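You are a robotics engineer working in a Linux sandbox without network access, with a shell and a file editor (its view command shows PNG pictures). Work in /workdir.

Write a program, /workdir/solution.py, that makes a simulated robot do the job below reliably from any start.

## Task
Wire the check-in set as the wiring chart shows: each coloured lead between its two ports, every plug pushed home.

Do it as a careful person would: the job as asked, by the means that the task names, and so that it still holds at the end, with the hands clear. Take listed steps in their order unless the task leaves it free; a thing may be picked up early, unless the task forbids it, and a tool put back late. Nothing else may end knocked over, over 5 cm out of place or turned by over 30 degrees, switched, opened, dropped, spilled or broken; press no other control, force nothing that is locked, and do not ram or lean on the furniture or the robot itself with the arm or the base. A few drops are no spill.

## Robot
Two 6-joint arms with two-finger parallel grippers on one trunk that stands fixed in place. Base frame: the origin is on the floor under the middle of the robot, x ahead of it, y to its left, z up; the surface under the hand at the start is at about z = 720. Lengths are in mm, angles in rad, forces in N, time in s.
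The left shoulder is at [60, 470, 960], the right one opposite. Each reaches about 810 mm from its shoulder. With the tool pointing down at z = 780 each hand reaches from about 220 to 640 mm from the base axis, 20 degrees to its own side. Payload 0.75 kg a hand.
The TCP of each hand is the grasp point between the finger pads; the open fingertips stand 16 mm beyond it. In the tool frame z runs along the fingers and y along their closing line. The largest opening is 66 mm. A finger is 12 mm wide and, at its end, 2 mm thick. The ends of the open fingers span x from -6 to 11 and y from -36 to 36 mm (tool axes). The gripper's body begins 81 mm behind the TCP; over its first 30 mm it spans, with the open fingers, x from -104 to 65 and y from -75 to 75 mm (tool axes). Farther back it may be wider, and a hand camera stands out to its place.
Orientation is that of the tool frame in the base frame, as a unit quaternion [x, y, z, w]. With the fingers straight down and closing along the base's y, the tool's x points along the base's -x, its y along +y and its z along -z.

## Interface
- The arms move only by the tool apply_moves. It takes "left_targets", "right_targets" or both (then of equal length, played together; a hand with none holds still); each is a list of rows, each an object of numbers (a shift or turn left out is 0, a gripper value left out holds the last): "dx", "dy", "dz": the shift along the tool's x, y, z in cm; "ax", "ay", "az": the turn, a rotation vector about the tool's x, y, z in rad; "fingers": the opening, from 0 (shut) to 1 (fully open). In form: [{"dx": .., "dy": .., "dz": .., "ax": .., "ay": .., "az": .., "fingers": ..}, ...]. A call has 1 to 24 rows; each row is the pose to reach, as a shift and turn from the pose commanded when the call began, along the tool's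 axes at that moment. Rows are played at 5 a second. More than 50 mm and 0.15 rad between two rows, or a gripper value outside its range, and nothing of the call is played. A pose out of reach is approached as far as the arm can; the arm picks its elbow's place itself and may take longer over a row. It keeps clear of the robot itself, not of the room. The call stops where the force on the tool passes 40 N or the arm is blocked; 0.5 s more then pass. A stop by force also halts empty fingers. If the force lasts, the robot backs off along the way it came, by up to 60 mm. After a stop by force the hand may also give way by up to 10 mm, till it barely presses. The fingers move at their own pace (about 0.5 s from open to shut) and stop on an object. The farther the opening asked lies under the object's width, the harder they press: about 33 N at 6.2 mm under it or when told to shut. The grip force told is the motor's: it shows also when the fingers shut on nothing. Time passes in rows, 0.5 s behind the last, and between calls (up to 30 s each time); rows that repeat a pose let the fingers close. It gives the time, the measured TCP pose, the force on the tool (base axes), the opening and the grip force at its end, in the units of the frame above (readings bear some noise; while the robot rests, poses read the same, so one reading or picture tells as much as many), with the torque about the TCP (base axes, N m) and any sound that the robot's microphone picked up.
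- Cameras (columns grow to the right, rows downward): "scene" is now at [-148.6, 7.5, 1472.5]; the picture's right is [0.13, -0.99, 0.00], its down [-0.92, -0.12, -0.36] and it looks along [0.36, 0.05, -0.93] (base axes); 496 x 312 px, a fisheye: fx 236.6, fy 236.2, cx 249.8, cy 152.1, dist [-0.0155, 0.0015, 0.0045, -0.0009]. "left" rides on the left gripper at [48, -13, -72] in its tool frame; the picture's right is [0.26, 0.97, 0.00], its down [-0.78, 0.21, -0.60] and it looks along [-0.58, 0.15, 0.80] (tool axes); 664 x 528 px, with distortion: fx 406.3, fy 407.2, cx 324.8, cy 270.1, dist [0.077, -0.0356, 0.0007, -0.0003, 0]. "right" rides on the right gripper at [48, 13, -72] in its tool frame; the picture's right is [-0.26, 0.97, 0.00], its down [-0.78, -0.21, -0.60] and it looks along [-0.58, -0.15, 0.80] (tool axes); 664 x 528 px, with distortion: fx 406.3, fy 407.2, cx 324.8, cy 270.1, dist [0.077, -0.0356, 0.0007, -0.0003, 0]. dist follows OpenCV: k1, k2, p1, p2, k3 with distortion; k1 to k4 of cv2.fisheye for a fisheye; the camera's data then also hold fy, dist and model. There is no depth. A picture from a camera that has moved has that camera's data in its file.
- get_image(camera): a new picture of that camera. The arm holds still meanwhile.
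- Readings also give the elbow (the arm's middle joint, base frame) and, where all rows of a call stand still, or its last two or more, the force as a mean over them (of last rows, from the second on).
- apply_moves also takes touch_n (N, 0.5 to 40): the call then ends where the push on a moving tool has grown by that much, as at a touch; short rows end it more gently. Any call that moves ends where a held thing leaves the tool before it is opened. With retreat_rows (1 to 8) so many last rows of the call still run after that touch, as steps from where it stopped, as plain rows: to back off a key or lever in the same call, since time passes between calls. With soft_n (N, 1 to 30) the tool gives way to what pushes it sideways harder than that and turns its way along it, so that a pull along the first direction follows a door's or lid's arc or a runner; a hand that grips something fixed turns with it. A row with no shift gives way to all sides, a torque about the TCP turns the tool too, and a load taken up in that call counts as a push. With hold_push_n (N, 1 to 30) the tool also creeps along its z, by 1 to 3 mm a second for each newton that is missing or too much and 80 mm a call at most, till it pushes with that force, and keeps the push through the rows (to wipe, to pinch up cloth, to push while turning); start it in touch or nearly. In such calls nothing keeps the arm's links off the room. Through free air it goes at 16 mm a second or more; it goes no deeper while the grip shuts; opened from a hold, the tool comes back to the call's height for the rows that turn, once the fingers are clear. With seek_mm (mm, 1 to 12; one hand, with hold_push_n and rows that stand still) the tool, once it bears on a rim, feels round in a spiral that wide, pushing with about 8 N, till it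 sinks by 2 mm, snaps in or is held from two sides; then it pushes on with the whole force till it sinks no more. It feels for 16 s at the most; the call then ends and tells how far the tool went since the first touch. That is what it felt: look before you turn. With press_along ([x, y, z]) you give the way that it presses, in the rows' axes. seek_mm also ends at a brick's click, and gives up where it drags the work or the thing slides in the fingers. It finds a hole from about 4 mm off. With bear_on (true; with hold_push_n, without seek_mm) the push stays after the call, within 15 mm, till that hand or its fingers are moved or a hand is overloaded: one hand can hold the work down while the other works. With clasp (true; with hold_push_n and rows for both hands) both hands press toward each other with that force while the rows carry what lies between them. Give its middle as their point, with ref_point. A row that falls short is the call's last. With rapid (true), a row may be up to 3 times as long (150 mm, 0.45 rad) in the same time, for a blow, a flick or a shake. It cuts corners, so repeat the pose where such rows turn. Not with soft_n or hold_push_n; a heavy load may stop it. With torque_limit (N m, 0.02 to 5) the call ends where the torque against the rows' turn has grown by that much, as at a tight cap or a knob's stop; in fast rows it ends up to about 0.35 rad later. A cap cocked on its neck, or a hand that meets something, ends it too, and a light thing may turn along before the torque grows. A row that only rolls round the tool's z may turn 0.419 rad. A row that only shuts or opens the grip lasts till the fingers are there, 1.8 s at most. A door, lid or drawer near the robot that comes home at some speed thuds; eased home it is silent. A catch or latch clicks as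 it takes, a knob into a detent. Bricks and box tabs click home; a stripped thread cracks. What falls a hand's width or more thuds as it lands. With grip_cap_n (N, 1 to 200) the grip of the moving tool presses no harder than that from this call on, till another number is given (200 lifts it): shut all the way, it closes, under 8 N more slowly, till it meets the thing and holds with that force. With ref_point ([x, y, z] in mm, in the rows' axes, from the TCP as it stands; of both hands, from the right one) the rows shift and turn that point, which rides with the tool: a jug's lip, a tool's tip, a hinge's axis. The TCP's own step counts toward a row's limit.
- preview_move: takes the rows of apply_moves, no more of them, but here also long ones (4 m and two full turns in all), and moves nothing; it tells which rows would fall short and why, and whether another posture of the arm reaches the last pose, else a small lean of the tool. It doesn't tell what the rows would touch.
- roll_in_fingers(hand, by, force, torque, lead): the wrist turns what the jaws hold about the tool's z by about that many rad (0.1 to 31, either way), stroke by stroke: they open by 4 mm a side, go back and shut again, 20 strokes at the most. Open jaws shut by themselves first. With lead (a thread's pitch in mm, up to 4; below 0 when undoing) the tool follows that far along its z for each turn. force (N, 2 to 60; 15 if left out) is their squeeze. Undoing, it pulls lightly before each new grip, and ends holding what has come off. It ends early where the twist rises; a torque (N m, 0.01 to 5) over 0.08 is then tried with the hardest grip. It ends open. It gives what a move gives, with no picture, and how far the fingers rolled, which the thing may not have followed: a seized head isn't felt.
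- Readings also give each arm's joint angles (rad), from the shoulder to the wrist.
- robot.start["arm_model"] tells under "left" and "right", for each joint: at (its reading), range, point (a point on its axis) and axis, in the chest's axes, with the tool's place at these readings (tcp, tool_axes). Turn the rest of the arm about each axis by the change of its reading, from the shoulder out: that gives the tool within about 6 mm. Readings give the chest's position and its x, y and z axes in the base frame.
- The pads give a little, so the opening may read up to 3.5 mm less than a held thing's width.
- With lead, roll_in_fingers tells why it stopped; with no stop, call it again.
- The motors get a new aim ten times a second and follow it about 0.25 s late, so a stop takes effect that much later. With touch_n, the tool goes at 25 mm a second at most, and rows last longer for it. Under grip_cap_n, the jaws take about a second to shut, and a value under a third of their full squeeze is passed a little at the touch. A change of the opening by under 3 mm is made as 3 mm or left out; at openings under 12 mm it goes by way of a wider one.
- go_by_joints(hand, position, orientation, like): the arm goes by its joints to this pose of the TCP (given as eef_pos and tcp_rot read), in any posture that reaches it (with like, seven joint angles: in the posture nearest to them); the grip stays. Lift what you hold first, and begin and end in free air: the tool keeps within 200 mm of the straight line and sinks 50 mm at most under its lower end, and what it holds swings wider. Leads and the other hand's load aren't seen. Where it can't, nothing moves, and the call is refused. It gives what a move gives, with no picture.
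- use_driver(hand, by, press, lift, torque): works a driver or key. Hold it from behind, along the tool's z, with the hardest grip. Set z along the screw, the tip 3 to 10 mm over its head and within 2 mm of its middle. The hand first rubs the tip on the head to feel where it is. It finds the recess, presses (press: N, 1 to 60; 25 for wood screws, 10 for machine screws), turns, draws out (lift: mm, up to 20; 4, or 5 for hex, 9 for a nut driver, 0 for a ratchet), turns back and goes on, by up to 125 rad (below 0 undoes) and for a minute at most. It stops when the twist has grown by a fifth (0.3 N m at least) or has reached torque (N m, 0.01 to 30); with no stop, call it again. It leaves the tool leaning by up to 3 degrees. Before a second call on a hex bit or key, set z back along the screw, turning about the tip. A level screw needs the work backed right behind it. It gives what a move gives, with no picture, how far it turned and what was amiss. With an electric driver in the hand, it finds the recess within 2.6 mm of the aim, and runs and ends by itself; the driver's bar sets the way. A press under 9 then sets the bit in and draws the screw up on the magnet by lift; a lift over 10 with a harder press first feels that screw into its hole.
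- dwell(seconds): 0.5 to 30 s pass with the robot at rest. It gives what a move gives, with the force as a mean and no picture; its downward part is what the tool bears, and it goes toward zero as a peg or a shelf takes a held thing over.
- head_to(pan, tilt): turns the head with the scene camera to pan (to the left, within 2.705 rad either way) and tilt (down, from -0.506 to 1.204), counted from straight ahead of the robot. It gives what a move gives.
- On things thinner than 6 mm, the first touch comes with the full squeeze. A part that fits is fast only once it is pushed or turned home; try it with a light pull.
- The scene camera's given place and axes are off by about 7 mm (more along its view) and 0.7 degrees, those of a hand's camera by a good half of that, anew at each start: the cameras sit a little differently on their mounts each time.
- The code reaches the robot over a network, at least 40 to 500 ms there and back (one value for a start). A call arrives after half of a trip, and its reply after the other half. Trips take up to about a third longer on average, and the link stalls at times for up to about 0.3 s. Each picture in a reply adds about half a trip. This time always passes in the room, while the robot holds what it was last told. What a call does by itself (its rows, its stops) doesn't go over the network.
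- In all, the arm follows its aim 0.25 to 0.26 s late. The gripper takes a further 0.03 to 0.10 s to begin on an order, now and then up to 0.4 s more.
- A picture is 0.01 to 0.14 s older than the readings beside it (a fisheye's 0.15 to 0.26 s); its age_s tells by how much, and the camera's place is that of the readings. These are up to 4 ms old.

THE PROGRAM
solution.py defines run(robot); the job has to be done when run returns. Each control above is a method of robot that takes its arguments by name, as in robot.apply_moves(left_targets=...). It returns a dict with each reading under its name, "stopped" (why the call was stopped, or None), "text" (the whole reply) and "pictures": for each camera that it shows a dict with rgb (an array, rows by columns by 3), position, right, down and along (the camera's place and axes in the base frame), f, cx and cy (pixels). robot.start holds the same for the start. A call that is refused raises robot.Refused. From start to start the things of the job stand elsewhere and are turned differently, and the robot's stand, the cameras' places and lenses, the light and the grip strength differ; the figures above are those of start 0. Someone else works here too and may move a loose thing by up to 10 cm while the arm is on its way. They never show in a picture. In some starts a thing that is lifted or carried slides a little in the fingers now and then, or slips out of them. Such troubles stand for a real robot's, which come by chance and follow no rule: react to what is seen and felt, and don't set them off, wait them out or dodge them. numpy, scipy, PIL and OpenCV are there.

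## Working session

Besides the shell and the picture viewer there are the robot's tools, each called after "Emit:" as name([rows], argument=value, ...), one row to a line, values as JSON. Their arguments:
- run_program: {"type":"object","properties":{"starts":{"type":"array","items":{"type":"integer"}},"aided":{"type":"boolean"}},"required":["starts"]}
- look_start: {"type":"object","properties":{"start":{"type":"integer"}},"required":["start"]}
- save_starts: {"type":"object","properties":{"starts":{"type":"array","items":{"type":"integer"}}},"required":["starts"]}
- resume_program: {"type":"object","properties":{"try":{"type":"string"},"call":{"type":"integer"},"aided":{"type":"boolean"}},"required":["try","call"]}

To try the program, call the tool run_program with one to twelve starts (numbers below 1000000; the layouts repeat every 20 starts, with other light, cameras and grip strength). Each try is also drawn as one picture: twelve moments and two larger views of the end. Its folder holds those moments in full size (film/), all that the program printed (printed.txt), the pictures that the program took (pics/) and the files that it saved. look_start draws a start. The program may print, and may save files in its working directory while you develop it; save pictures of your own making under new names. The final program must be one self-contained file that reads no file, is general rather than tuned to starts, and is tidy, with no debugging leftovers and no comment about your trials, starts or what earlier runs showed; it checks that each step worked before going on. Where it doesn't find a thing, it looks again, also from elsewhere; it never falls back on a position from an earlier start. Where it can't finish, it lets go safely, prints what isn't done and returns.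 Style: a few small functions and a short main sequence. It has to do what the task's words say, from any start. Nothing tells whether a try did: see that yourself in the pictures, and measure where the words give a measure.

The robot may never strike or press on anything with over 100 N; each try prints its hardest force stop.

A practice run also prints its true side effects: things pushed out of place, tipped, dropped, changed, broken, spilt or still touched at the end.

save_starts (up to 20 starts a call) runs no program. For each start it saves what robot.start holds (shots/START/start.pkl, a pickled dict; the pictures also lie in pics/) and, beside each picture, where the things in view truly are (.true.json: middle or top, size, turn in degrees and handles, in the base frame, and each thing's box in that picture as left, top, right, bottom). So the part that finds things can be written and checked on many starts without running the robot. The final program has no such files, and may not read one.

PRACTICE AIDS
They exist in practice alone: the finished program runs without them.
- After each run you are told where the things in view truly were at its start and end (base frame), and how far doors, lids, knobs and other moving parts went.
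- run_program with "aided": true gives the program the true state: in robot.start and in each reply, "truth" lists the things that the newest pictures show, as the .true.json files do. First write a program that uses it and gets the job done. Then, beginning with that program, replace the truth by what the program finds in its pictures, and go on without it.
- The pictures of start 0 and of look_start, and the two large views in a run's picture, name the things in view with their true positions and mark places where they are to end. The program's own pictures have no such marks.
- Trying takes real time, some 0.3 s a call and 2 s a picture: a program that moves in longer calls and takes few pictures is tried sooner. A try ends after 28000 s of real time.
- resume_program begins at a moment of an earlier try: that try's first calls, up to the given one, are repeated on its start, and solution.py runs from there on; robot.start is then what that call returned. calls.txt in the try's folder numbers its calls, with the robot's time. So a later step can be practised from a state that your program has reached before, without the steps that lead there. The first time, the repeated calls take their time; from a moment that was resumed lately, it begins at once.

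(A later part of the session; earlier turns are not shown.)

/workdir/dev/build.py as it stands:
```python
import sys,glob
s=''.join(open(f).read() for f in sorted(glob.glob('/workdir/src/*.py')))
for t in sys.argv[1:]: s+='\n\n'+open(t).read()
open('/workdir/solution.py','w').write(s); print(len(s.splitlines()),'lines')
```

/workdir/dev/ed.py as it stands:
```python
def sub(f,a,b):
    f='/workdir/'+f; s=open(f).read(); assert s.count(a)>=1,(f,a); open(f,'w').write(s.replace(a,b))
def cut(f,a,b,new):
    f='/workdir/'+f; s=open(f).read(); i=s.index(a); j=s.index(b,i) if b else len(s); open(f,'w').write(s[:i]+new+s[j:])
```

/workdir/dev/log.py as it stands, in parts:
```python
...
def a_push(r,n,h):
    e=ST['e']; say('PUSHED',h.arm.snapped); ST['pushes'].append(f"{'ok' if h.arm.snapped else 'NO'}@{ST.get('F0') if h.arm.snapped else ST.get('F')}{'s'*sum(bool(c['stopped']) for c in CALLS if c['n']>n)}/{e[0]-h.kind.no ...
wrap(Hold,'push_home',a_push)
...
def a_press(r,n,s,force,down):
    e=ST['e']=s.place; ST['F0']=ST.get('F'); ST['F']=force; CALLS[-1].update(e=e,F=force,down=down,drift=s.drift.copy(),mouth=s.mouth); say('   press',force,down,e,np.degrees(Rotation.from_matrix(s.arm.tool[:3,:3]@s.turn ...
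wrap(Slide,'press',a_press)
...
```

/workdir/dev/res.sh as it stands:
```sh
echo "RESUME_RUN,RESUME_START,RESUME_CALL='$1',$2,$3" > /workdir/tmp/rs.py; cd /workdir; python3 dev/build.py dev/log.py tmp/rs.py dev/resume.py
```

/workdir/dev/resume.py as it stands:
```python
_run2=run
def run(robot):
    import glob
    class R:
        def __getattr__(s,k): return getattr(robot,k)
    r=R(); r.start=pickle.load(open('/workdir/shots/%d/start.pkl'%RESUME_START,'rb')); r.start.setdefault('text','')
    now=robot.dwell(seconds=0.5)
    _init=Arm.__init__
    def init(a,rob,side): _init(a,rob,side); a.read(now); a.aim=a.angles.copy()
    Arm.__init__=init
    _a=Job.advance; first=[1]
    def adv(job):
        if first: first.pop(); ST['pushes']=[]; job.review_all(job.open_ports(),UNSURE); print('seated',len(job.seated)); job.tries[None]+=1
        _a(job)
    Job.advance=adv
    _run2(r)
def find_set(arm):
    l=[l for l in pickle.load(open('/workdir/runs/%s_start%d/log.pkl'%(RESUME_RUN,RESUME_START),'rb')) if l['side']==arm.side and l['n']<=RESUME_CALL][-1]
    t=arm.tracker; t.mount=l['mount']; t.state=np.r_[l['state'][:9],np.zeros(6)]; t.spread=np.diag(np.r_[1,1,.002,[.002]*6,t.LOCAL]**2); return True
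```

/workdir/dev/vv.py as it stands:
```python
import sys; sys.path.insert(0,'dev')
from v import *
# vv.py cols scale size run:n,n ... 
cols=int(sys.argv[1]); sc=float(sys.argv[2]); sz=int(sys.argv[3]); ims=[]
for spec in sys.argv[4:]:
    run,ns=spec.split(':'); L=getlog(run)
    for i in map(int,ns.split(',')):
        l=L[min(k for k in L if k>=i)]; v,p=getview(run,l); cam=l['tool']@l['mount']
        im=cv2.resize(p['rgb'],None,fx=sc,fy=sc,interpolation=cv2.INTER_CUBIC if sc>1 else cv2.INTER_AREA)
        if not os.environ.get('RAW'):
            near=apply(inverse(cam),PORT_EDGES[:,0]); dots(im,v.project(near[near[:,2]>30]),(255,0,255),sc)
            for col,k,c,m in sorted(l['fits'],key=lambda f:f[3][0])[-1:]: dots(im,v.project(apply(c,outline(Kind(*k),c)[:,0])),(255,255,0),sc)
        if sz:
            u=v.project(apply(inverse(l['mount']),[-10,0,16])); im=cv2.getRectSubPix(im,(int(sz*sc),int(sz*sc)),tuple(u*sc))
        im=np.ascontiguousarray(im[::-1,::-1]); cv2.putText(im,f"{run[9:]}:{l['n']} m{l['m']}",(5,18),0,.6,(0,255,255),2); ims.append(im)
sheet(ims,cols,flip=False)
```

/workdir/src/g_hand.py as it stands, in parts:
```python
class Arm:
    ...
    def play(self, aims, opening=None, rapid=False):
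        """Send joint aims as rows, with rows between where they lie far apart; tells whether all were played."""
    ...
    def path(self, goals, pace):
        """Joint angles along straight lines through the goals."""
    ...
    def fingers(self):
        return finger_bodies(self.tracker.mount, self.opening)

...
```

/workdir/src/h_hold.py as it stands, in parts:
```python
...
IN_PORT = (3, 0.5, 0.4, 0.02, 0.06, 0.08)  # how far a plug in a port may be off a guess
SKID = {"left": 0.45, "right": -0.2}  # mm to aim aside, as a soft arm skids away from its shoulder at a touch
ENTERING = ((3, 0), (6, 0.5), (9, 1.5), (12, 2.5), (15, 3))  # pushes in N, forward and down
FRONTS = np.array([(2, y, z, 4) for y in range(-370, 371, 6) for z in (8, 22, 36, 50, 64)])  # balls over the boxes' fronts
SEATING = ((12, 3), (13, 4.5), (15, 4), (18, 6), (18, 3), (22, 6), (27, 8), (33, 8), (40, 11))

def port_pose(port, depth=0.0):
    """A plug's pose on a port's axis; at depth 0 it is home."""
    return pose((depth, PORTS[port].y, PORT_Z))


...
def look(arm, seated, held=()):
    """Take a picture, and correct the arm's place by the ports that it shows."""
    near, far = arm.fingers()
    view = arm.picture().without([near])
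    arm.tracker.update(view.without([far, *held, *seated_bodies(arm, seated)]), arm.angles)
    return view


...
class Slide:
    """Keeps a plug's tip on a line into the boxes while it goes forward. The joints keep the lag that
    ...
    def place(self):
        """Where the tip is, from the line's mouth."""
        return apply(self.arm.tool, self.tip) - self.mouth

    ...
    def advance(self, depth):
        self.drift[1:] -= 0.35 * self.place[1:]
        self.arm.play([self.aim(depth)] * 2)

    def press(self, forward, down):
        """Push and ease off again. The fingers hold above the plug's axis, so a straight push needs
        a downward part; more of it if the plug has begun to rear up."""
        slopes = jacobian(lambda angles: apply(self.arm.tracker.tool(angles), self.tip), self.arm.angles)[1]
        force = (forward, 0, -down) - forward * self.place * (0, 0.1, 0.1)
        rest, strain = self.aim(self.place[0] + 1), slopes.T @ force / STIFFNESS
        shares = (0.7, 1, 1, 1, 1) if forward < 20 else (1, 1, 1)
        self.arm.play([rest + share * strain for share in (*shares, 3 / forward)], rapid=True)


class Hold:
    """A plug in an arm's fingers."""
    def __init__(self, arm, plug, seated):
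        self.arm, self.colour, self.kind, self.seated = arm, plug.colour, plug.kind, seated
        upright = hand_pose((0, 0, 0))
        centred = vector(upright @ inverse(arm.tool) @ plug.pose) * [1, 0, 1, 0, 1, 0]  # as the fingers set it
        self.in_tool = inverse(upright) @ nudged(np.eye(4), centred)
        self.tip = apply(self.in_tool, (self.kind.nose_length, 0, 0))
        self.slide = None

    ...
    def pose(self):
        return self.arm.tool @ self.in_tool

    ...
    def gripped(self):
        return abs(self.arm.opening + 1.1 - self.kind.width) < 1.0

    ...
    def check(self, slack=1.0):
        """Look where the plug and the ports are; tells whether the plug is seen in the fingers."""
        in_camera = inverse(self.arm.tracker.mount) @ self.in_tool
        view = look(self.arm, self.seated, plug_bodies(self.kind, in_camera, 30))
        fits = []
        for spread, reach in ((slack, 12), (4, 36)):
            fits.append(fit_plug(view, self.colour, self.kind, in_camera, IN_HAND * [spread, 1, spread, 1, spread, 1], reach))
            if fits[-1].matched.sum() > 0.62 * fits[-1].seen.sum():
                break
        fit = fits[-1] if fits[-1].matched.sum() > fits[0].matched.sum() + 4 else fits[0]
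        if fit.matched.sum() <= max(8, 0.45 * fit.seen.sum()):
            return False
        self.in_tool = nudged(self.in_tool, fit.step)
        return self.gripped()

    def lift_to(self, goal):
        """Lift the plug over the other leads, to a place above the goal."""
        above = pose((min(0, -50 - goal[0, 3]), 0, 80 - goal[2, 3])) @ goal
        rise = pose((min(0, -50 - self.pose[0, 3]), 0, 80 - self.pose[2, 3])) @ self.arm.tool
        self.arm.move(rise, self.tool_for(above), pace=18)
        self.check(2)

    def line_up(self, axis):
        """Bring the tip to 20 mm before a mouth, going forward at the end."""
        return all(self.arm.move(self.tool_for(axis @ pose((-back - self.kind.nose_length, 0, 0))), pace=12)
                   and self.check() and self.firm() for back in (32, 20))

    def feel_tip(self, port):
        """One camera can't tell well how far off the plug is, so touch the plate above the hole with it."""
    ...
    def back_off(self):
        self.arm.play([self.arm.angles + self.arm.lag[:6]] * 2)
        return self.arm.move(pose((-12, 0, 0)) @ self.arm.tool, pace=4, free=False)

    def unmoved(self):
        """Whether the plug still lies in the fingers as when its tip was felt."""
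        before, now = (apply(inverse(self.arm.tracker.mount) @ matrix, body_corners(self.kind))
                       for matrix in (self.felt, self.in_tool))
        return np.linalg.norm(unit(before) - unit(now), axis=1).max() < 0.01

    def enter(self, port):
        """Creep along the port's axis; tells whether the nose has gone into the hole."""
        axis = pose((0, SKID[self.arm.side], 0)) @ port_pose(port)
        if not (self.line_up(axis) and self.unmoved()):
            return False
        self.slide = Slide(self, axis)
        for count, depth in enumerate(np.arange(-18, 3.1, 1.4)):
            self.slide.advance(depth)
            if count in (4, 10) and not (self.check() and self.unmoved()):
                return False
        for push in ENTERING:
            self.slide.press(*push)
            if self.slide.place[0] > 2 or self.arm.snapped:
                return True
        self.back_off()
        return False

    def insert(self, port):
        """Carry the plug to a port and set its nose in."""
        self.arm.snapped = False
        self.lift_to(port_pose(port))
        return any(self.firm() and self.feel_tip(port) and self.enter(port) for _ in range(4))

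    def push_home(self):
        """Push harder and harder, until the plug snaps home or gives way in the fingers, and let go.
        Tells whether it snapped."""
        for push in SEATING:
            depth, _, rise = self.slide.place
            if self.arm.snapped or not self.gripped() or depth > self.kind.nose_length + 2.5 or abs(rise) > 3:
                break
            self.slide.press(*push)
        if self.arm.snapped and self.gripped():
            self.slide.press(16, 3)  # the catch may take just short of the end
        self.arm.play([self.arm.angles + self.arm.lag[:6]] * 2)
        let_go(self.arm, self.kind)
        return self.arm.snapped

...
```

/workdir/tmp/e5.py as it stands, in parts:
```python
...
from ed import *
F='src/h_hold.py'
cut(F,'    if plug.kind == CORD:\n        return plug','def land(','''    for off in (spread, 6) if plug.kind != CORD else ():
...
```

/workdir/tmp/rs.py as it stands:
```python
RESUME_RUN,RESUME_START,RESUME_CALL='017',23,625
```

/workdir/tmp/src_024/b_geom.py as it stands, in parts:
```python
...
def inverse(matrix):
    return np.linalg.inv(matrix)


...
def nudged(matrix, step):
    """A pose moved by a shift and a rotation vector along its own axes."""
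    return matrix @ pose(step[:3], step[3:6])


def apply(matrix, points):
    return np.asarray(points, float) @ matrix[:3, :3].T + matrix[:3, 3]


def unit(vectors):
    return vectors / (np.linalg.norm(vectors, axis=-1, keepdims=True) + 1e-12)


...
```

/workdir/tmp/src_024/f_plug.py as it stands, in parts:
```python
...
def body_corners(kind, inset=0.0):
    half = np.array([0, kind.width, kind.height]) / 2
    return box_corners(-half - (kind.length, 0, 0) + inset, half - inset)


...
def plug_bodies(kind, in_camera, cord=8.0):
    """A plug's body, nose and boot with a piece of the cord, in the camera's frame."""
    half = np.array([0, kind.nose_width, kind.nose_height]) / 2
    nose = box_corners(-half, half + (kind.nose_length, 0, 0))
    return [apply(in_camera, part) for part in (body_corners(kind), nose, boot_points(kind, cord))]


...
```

```bash
cd /workdir; python3 dev/vv.py 5 1.4 200 026_start44:410,412,414,416,426; cp tmp/a.png tmp/b.png; RAW=1 python3 dev/vv.py 5 1.4 200 026_start44:410,412,414,416,426; python3 -c "
import cv2,numpy as np
cv2.imwrite('tmp/a.png',np.vstack([cv2.imread('tmp/b.png'),cv2.imread('tmp/a.png')]))"; python3 dev/t31.py $(ls runs | grep -E '^(026)')
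```

```text
feel ('DC IN', 'r') 5 mean [-1.3  1.4 -1.8  0.1] sd [0.3 0.4 0.5 0.3] turn>1.5: 0 z<-2.2 1
feel ('DOOR LOCKS', 'r') 4 mean [-0.5  0.9 -2.   0. ] sd [0.1 0.4 0.3 0.3] turn>1.5: 0 z<-2.2 1
feel ('KEY WRITER', 'l') 4 mean [ 0.5 -1.8 -0.9  0.3] sd [0.3 0.4 0.4 0. ] turn>1.5: 0 z<-2.2 0
feel ('LAN 2', 'r') 4 mean [-0.4  1.5 -1.4 -0.1] sd [0.2 0.3 0.2 0.2] turn>1.5: 0 z<-2.2 0
feel ('POWER', 'r') 4 mean [-0.8  0.2 -2.2  0.2] sd [0.8 0.3 0.4 0.5] turn>1.5: 0 z<-2.2 2
feel ('PRINTER', 'l') 4 mean [ 1.  -0.9 -0.7 -0.6] sd [0.7 0.1 0.2 0.4] turn>1.5: 0 z<-2.2 0
feel ('USB 1', 'l') 4 mean [-0.1 -2.1 -1.2  0.2] sd [0.5 0.3 0.4 0.1] turn>1.5: 0 z<-2.2 0
feel ('USB 2', 'l') 1 mean [-0.8 -1.6 -1.4  0.2] sd [0. 0. 0. 0.] turn>1.5: 0 z<-2.2 0
feel ('USB 2', 'r') 3 mean [-0.7  1.8 -1.3  0.1] sd [0.3 0.2 0.2 0.1] turn>1.5: 0 z<-2.2 0
enter ('DC IN', 'r') 4 pre [-0.1 -0. ] [0.4 0.4] first [-0.1 -0.8] [0.2 0.3] last [ 0.  -0.8] F 5.2 fails 0
enter ('DOOR LOCKS', 'r') 4 pre [0.1 0.2] [0.2 0.6] first [ 0.  -0.3] [0.3 0.2] last [ 0.  -0.3] F 3.0 fails 0
enter ('KEY WRITER', 'l') 4 pre [ 0.2 -0.5] [0.2 0.2] first [-1.1 -0.2] [0.4 0.2] last [-0.6 -0.4] F 12.0 fails 0
enter ('LAN 2', 'r') 4 pre [-0.2 -0.2] [0.3 0.1] first [-0.  -0.4] [0.3 0.2] last [-0.  -0.4] F 3.0 fails 0
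enter ('POWER', 'r') 4 pre [ 0.5 -0.2] [0.8 0.3] first [-0.  -0.8] [0.3 0.2] last [-0.  -0.8] F 5.2 fails 0
enter ('PRINTER', 'l') 4 pre [-0.4  0.3] [0.4 0.3] first [-1.  0.] [0.5 0.2] last [-0.9 -0.2] F 9.0 fails 0
enter ('USB 1', 'l') 4 pre [-0.2 -0.1] [0.5 0.2] first [-0.3 -0.5] [0.3 0.1] last [-0.3 -0.5] F 6.0 fails 0
enter ('USB 2', 'l') 1 pre [0.7 0. ] [0. 0.] first [-1.  -0.9] [0. 0.] last [-0.4 -0.9] F 6.0 fails 0
enter ('USB 2', 'r') 3 pre [0.3 0.1] [0.3 0.2] first [ 0.5 -0.4] [0.2 0.2] last [ 0.2 -0.6] F 7.0 fails 0
```

View /workdir/tmp/a.png

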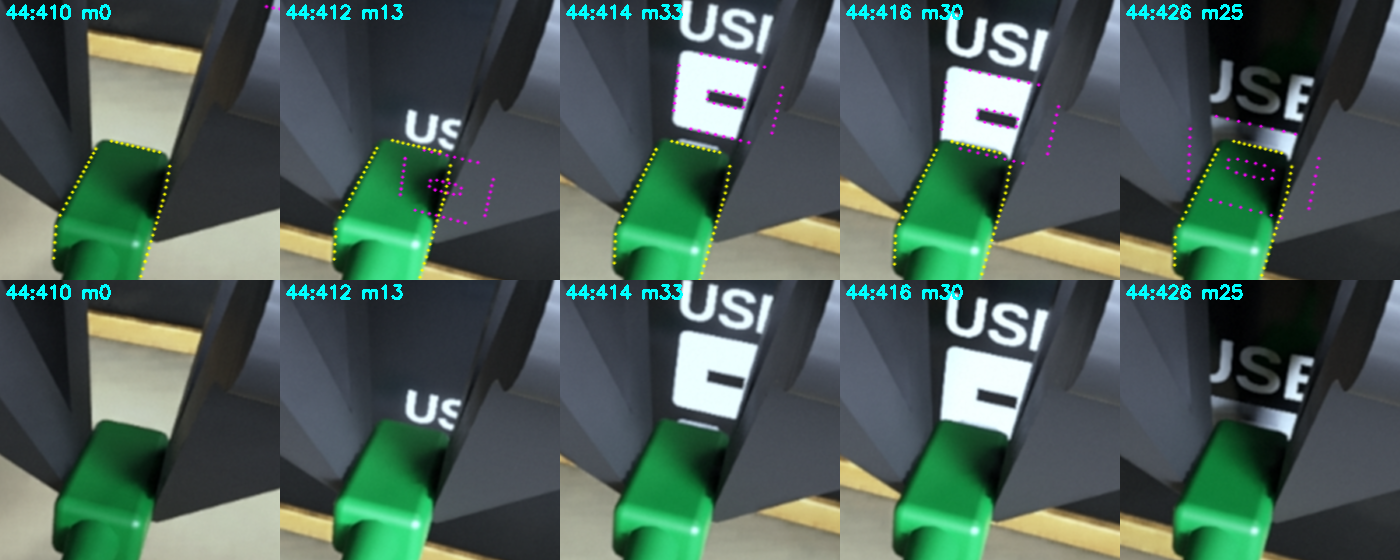

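```bash
cd /workdir; cat > tmp/e.py <<'E'
import sys; sys.path.insert(0,'dev')
from ed import *
sub('src/h_hold.py','''        self.in_tool = inverse(upright) @ nudged(np.eye(4), centred)
''','''        self.in_tool = self.anchor = inverse(upright) @ nudged(np.eye(4), centred)
''')
sub('src/h_hold.py','''        in_camera = inverse(self.arm.tracker.mount) @ self.in_tool
        view = look(self.arm, self.seated, plug_bodies(self.kind, in_camera, 30))
        fits = []
''','''        in_camera, fits = inverse(self.arm.tracker.mount) @ self.anchor, []
        view = look(self.arm, self.seated, plug_bodies(self.kind, in_camera, 30))
''')
sub('src/h_hold.py','''        self.in_tool = nudged(self.in_tool, fit.step)
        return self.gripped()
''','''        self.in_tool = nudged(self.anchor, fit.step)
        if self.moved(self.anchor):
            self.anchor = self.in_tool
        return self.gripped()

    def moved(self, since):
        """Whether the camera sees the plug elsewhere in the fingers than at an earlier pose."""
        before, now = (apply(inverse(self.arm.tracker.mount) @ matrix, body_corners(self.kind))
                       for matrix in (since, self.in_tool))
        return np.linalg.norm(unit(before) - unit(now), axis=1).max() > 0.01
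''')
cut('src/h_hold.py','    def unmoved(self):','    def enter(self','')
sub('src/h_hold.py','if not (self.line_up(axis) and self.unmoved()):','if not self.line_up(axis) or self.moved(self.felt):')
sub('src/h_hold.py','if count in (4, 10) and not (self.check() and self.unmoved()):','if count in (4, 10) and (not self.check() or self.moved(self.felt)):')
cut('src/h_hold.py','''        """Push harder and harder, until''','''        self.arm.play([self.arm.angles + self.arm.lag[:6]] * 2)
        let_go''','''        """Push harder and harder, until the plug has snapped and goes no further, or gives way in the fingers.
        Lets go, and tells whether it snapped."""
        for forward, down in SEATING:
            before, caught = self.slide.place[0], self.arm.snapped
            self.slide.press(forward, down)
            depth, _, rise = self.slide.place
            if (caught and forward > 15 and depth < before + 0.5
                    or not self.gripped() or depth > self.kind.nose_length + 2.5 or abs(rise) > 3):
                break
''')
sub('src/h_hold.py','SEATING = ((12, 3), (13, 4.5), (15, 4), (18, 6), (18, 3), (22, 6), (27, 8), (33, 8), (40, 11))','SEATING = ((12, 3), (14, 4.5), (16, 4), (19, 6), (22, 4.5), (25, 7), (29, 8), (34, 8), (40, 11))')
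sub('dev/log.py',"ST['F0']=ST.get('F'); ST['F']=force;","ST['F']=force; ST['F0']=ST['F0'] if s.arm.snapped and ST.get('sn') else force; ST['sn']=s.arm.snapped;")
sub('dev/log.py',"else ST.get('F')}{'s'","else ''}-{ST.get('F')}{'s'")
sub('src/h_hold.py','self.place * (0, 0.1, 0.1)','self.place * GAIN + FF * forward')
sub('src/h_hold.py','ENTERING = (','GAIN = np.array([0, 0.1, 0.1]); FF = np.zeros(3)\nENTERING = (')
E
python3 tmp/e.py; cat > tmp/x.py <<'E'
def _insert(self, port):
    global ENTERING
    self.arm.snapped=False; self.lift_to(port_pose(port)); self.feel_tip(port)
    ENTERING=((3,0),(6,.5),(8,1.2),(10,2))
    for rep in range(2):
      for bias,gain,ff in ((0,.05,0),(.45,.1,0),(1.0,.1,0),(1.5,.1,0),(.45,.3,0),(.45,.1,.2),(.45,.1,.4)):
        SKID['left']=bias; GAIN[1]=gain; FF[1]=ff; n=ST['n']
        ok=self.enter(port)
        pr=[c for c in CALLS if c['n']>n and 'F' in c]
        print(bias,gain,ff,ok,*[f"{c['F']}:{c['e'][0]:.1f},{c['e'][1]+bias:.1f},{c['e'][2]:.1f}" for c in pr])
        if self.arm.snapped: raise Exception('snapped')
        if ok: self.back_off()
        if not pr or self.moved(self.felt): FF[1]=0; self.feel_tip(port)
    raise Exception('end')
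Hold.insert=_insert
E
echo "RESUME_RUN,RESUME_START,RESUME_CALL='026_start51',51,468" > tmp/rs.py; grep -n 'DONE' runs/026_start51/log.txt | cut -c1-40; python3 dev/build.py dev/log.py tmp/rs.py dev/resume.py tmp/x.py
```

```text
43:[110] DONE [49] r30 bLAN [-14, -54, -
80:[186] DONE [126] r20 bLAN [-29, -186,
119:[283] DONE [219] l30 gA [-44, 98, 5]
158:[381] DONE [313] l30 gC [-55, 229, 4
195:[459] DONE [396] r30 oA [-72, 41, 18
237:[542] DONE [474] l30 oC [-109, 170, 
273:[612] DONE [551] r16 rDC [-112, -113
311:[681] DONE [618] r16 rDC [-60, -242,
1598 lines
```

Emit:
resume_program(try="026_start51", call=459)

```text
start 51: the program ran to its end; ended at 553 s after 3 calls; force stops 1, the hardest at 40 N; side effects: none; picture: runs/027_start51/film.png
truly, at the start (base frame, mm): green lead middle [307.0, 53.0, 723.0]; green plug middle [411.0, 128.0, 725.0], turned -85.0 degrees; green plug middle [422.0, -3.0, 725.0], turned -85.0 degrees; orange lead middle [269.0, -34.0, 724.0]; orange plug middle [354.0, 63.0, 725.0], turned -72.0 degrees; orange plug middle [394.0, -63.0, 725.0], turned -72.0 degrees; blue lead middle [335.0, -204.0, 723.0]; blue plug middle [455.0, -153.0, 727.0], turned -97.0 degrees; blue plug middle [440.0, -285.0, 727.0], turned -96.0 degrees; red lead middle [274.0, -324.0, 724.0]; red plug middle [403.0, -343.0, 726.0], turned -68.0 degrees; short rail middle [325.0, 347.0, 728.0], turned 0.0 degrees
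truly, at the end (base frame, mm): green lead middle [363.0, 85.0, 740.0]; green plug middle [466.0, 188.0, 761.0], turned -89.0 degrees; green plug middle [466.0, -8.0, 761.0], turned -90.0 degrees; orange lead middle [312.0, -30.0, 733.0]; orange plug middle [357.0, 66.0, 726.0], turned -75.0 degrees; orange plug middle [466.0, -54.0, 761.0], turned -90.0 degrees; blue lead middle [359.0, -214.0, 740.0]; blue plug middle [469.0, -146.0, 761.0], turned -91.0 degrees; blue plug middle [469.0, -290.0, 761.0], turned -90.0 degrees; red lead middle [277.0, -325.0, 723.0]; red plug middle [355.0, -219.0, 727.0], turned -61.0 degrees; red plug middle [403.0, -343.0, 726.0], turned -68.0 degrees; short rail middle [325.0, 393.0, 728.0], turned 0.0 degrees; short rail middle [325.0, 347.0, 728.0], turned 0.0 degrees; long rail middle [380.0, 439.0, 728.0], turned 0.0 degrees; long rail middle [380.0, 485.0, 728.0], turned 0.0 degrees
arms):
       ~~~^^^^^^^^^^^^^^^^^^^^^^^^^^^^^^^^^^^^^^^^^^^^
  File "solution.py", line 1439, in <genexpr>
    if all(find_set(job.use(arm)) for arm in job.arms):
           ~~~~~~~~^^^^^^^^^^^^^^
  File "solution.py", line 1580, in find_set
    l=[l for l in pickle.load(open('/workdir/runs/%s_start%d/log.pkl'%(RESUME_RUN,RESUME_START),'rb')) if l['side']==arm.side and l['n']<=RESUME_CALL][-1]
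                              ~~~~^^^^^^^^^^^^^^^^^^^^^^^^^^^^^^^^^^^^^^^^^^^^^^^^^^^^^^^^^^^^^^^^^^^
FileNotFoundError: [Errno 2] No such file or directory: '/workdir/runs/026_start51_start51/log.pkl'

calls 2 t 552.7 cpu 1 MB 109
```

```bash
cd /workdir; echo "RESUME_RUN,RESUME_START,RESUME_CALL='026',51,459" > tmp/rs.py; python3 dev/build.py dev/log.py tmp/rs.py dev/resume.py tmp/x.py
```

```text
1598 lines
```

Emit:
resume_program(try="026_start51", call=459)

```text
start 51: the program ran to its end; ended at 1035 s after 472 calls; force stops 0; side effects: checkin orange lead a is still touched; picture: runs/028_start51/film.png
truly, at the start (base frame, mm): green lead middle [307.0, 53.0, 723.0]; green plug middle [411.0, 128.0, 725.0], turned -85.0 degrees; green plug middle [422.0, -3.0, 725.0], turned -85.0 degrees; orange lead middle [269.0, -34.0, 724.0]; orange plug middle [354.0, 63.0, 725.0], turned -72.0 degrees; orange plug middle [394.0, -63.0, 725.0], turned -72.0 degrees; blue lead middle [335.0, -204.0, 723.0]; blue plug middle [455.0, -153.0, 727.0], turned -97.0 degrees; blue plug middle [440.0, -285.0, 727.0], turned -96.0 degrees; red lead middle [274.0, -324.0, 724.0]; red plug middle [403.0, -343.0, 726.0], turned -68.0 degrees; short rail middle [325.0, 347.0, 728.0], turned 0.0 degrees
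truly, at the end (base frame, mm): green lead middle [363.0, 89.0, 740.0]; green plug middle [466.0, 188.0, 761.0], turned -89.0 degrees; green plug middle [466.0, -8.0, 761.0], turned -90.0 degrees; orange lead middle [349.0, 9.0, 740.0]; orange plug middle [447.0, 78.0, 760.0], turned -90.0 degrees; blue lead middle [359.0, -214.0, 740.0]; red lead middle [277.0, -325.0, 723.0]; red plug middle [355.0, -219.0, 727.0], turned -61.0 degrees; red plug middle [403.0, -343.0, 726.0], turned -68.0 degrees; short rail middle [325.0, 347.0, 728.0], turned 0.0 degrees; wiring chart middle [749.0, -64.0, 853.0], turned -92.0 degrees; short rail middle [325.0, 393.0, 728.0], turned 0.0 degrees; long rail middle [380.0, 439.0, 728.0], turned 0.0 degrees; long rail middle [380.0, 485.0, 728.0], turned 0.0 degrees
seated 5
0 0.05 0 False 3:0.3,-1.1,-0.4 6:0.4,-1.1,-0.5 8:0.5,-1.0,-0.5 10:0.6,-1.0,-0.6
0.45 0.1 0 False 3:0.5,-1.0,-0.1 6:0.9,-0.7,-0.1 8:0.9,-0.8,-0.2 10:1.1,-0.6,-0.3
1.0 0.1 0 False 3:0.7,-0.1,-0.0 6:1.0,-0.1,-0.0 8:1.7,0.1,-0.2 10:1.7,0.1,-0.2
1.5 0.1 0 True 3:0.5,1.0,-0.2 6:1.1,0.9,-0.5 8:1.9,0.8,-0.4 10:2.4,0.6,-0.4
0.45 0.3 0 False 3:0.7,-0.5,-0.4 6:0.8,-0.3,-0.5 8:1.2,-0.2,-0.8 10:1.6,-0.2,-0.8
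0.45 0.1 0.2 False 3:0.8,-0.4,-0.3 6:1.2,-0.4,-0.3 8:1.4,-0.4,-0.4 10:1.9,-0.4,-1.0
0.45 0.1 0.4 False 3:0.4,-0.8,-0.5 6:1.3,-0.2,-0.4 8:1.4,-0.3,-0.5 10:1.7,-0.2,-0.4
0 0.05 0 False 3:-0.1,-0.9,-0.2 6:1.0,-0.6,-0.3 8:1.3,-0.7,-0.3 10:1.5,-0.6,-0.4
0.45 0.1 0 True 3:0.5,-0.3,-0.2 6:1.3,-0.6,-0.2 8:1.6,-0.5,-0.2 10:2.2,-0.2,-0.5
1.0 0.1 0 True 3:0.8,-0.4,-0.2 6:1.3,-0.2,0.0 8:2.0,-0.2,-0.3 10:2.1,-0.3,-0.5
1.5 0.1 0 False 3:0.4,0.7,-0.6 6:1.2,0.8,-0.3 8:1.6,0.8,-0.4 10:1.8,0.8,-0.5
0.45 0.3 0 True 3:0.4,0.6,-0.1 6:1.2,0.2,-0.1 8:1.8,0.1,-0.2 10:2.1,0.3,-0.1
0.45 0.1 0.2 True 3:0.8,-0.4,-0.3 6:1.2,-0.3,-0.3 8:1.8,-0.3,-0.3 10:2.6,-0.4,-0.6
0.45 0.1 0.4 False 3:0.3,-0.5,-0.6 6:1.2,0.0,-0.5 8:1.2,0.2,-0.5 10:1.4,0.3,-0.6
", line 1576, in adv
    _a(job)
    ~~^^^^^
  File "solution.py", line 1548, in advance
    ST['pushes']=[]; ST['what']='-'; s=set(job.seated); _adv(job); ST['shown']=len(ST['pushes']); print(ST['what'],*ST['pushes'],*(job.seated-s)); say('DONE',ST['what'],*ST['pushes'],*(job.seated-s))
                                                        ~~~~^^^^^
  File "solution.py", line 1421, in advance
    if hold and direct and reaches and hold.insert(port):
                                       ~~~~~~~~~~~^^^^^^
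  File "solution.py", line 1597, in _insert
    raise Exception('end')
Exception: end

calls 471 t 1034.9 cpu 13 MB 277
```

```bash
cd /workdir; cat > tmp/e.py <<'E'
import sys; sys.path.insert(0,'dev')
from ed import *
sub('src/h_hold.py','self.place * GAIN + FF * forward','self.place * (0, 0.2, 0.1)')
sub('src/h_hold.py','GAIN = np.array([0, 0.1, 0.1]); FF = np.zeros(3)\n','')
sub('src/h_hold.py','''        axis = pose((0, SKID[self.arm.side], 0)) @ port_pose(port)
        if not self.line_up(axis) or self.moved(self.felt):
            return False
        self.slide = Slide(self, axis)
''','''        if not self.line_up(port_pose(port)) or self.moved(self.felt):
            return False
        self.slide = Slide(self, port_pose(port))
''')
sub('src/h_hold.py','self.drift[1:] -= 0.35 * self.place[1:]','self.drift[1:] -= 0.35 * (self.place[1:] - (SKID[self.arm.side], 0))')
sub('src/h_hold.py','{"left": 0.45, "right": -0.2}','{"left": 0.7, "right": -0.2}')
sub('src/h_hold.py','(12, 2.5), (15, 3))','(12, 2.5), (15, 3), (18, 4))')
E
python3 tmp/e.py; python3 dev/build.py dev/log.py
```

```text
1555 lines
```

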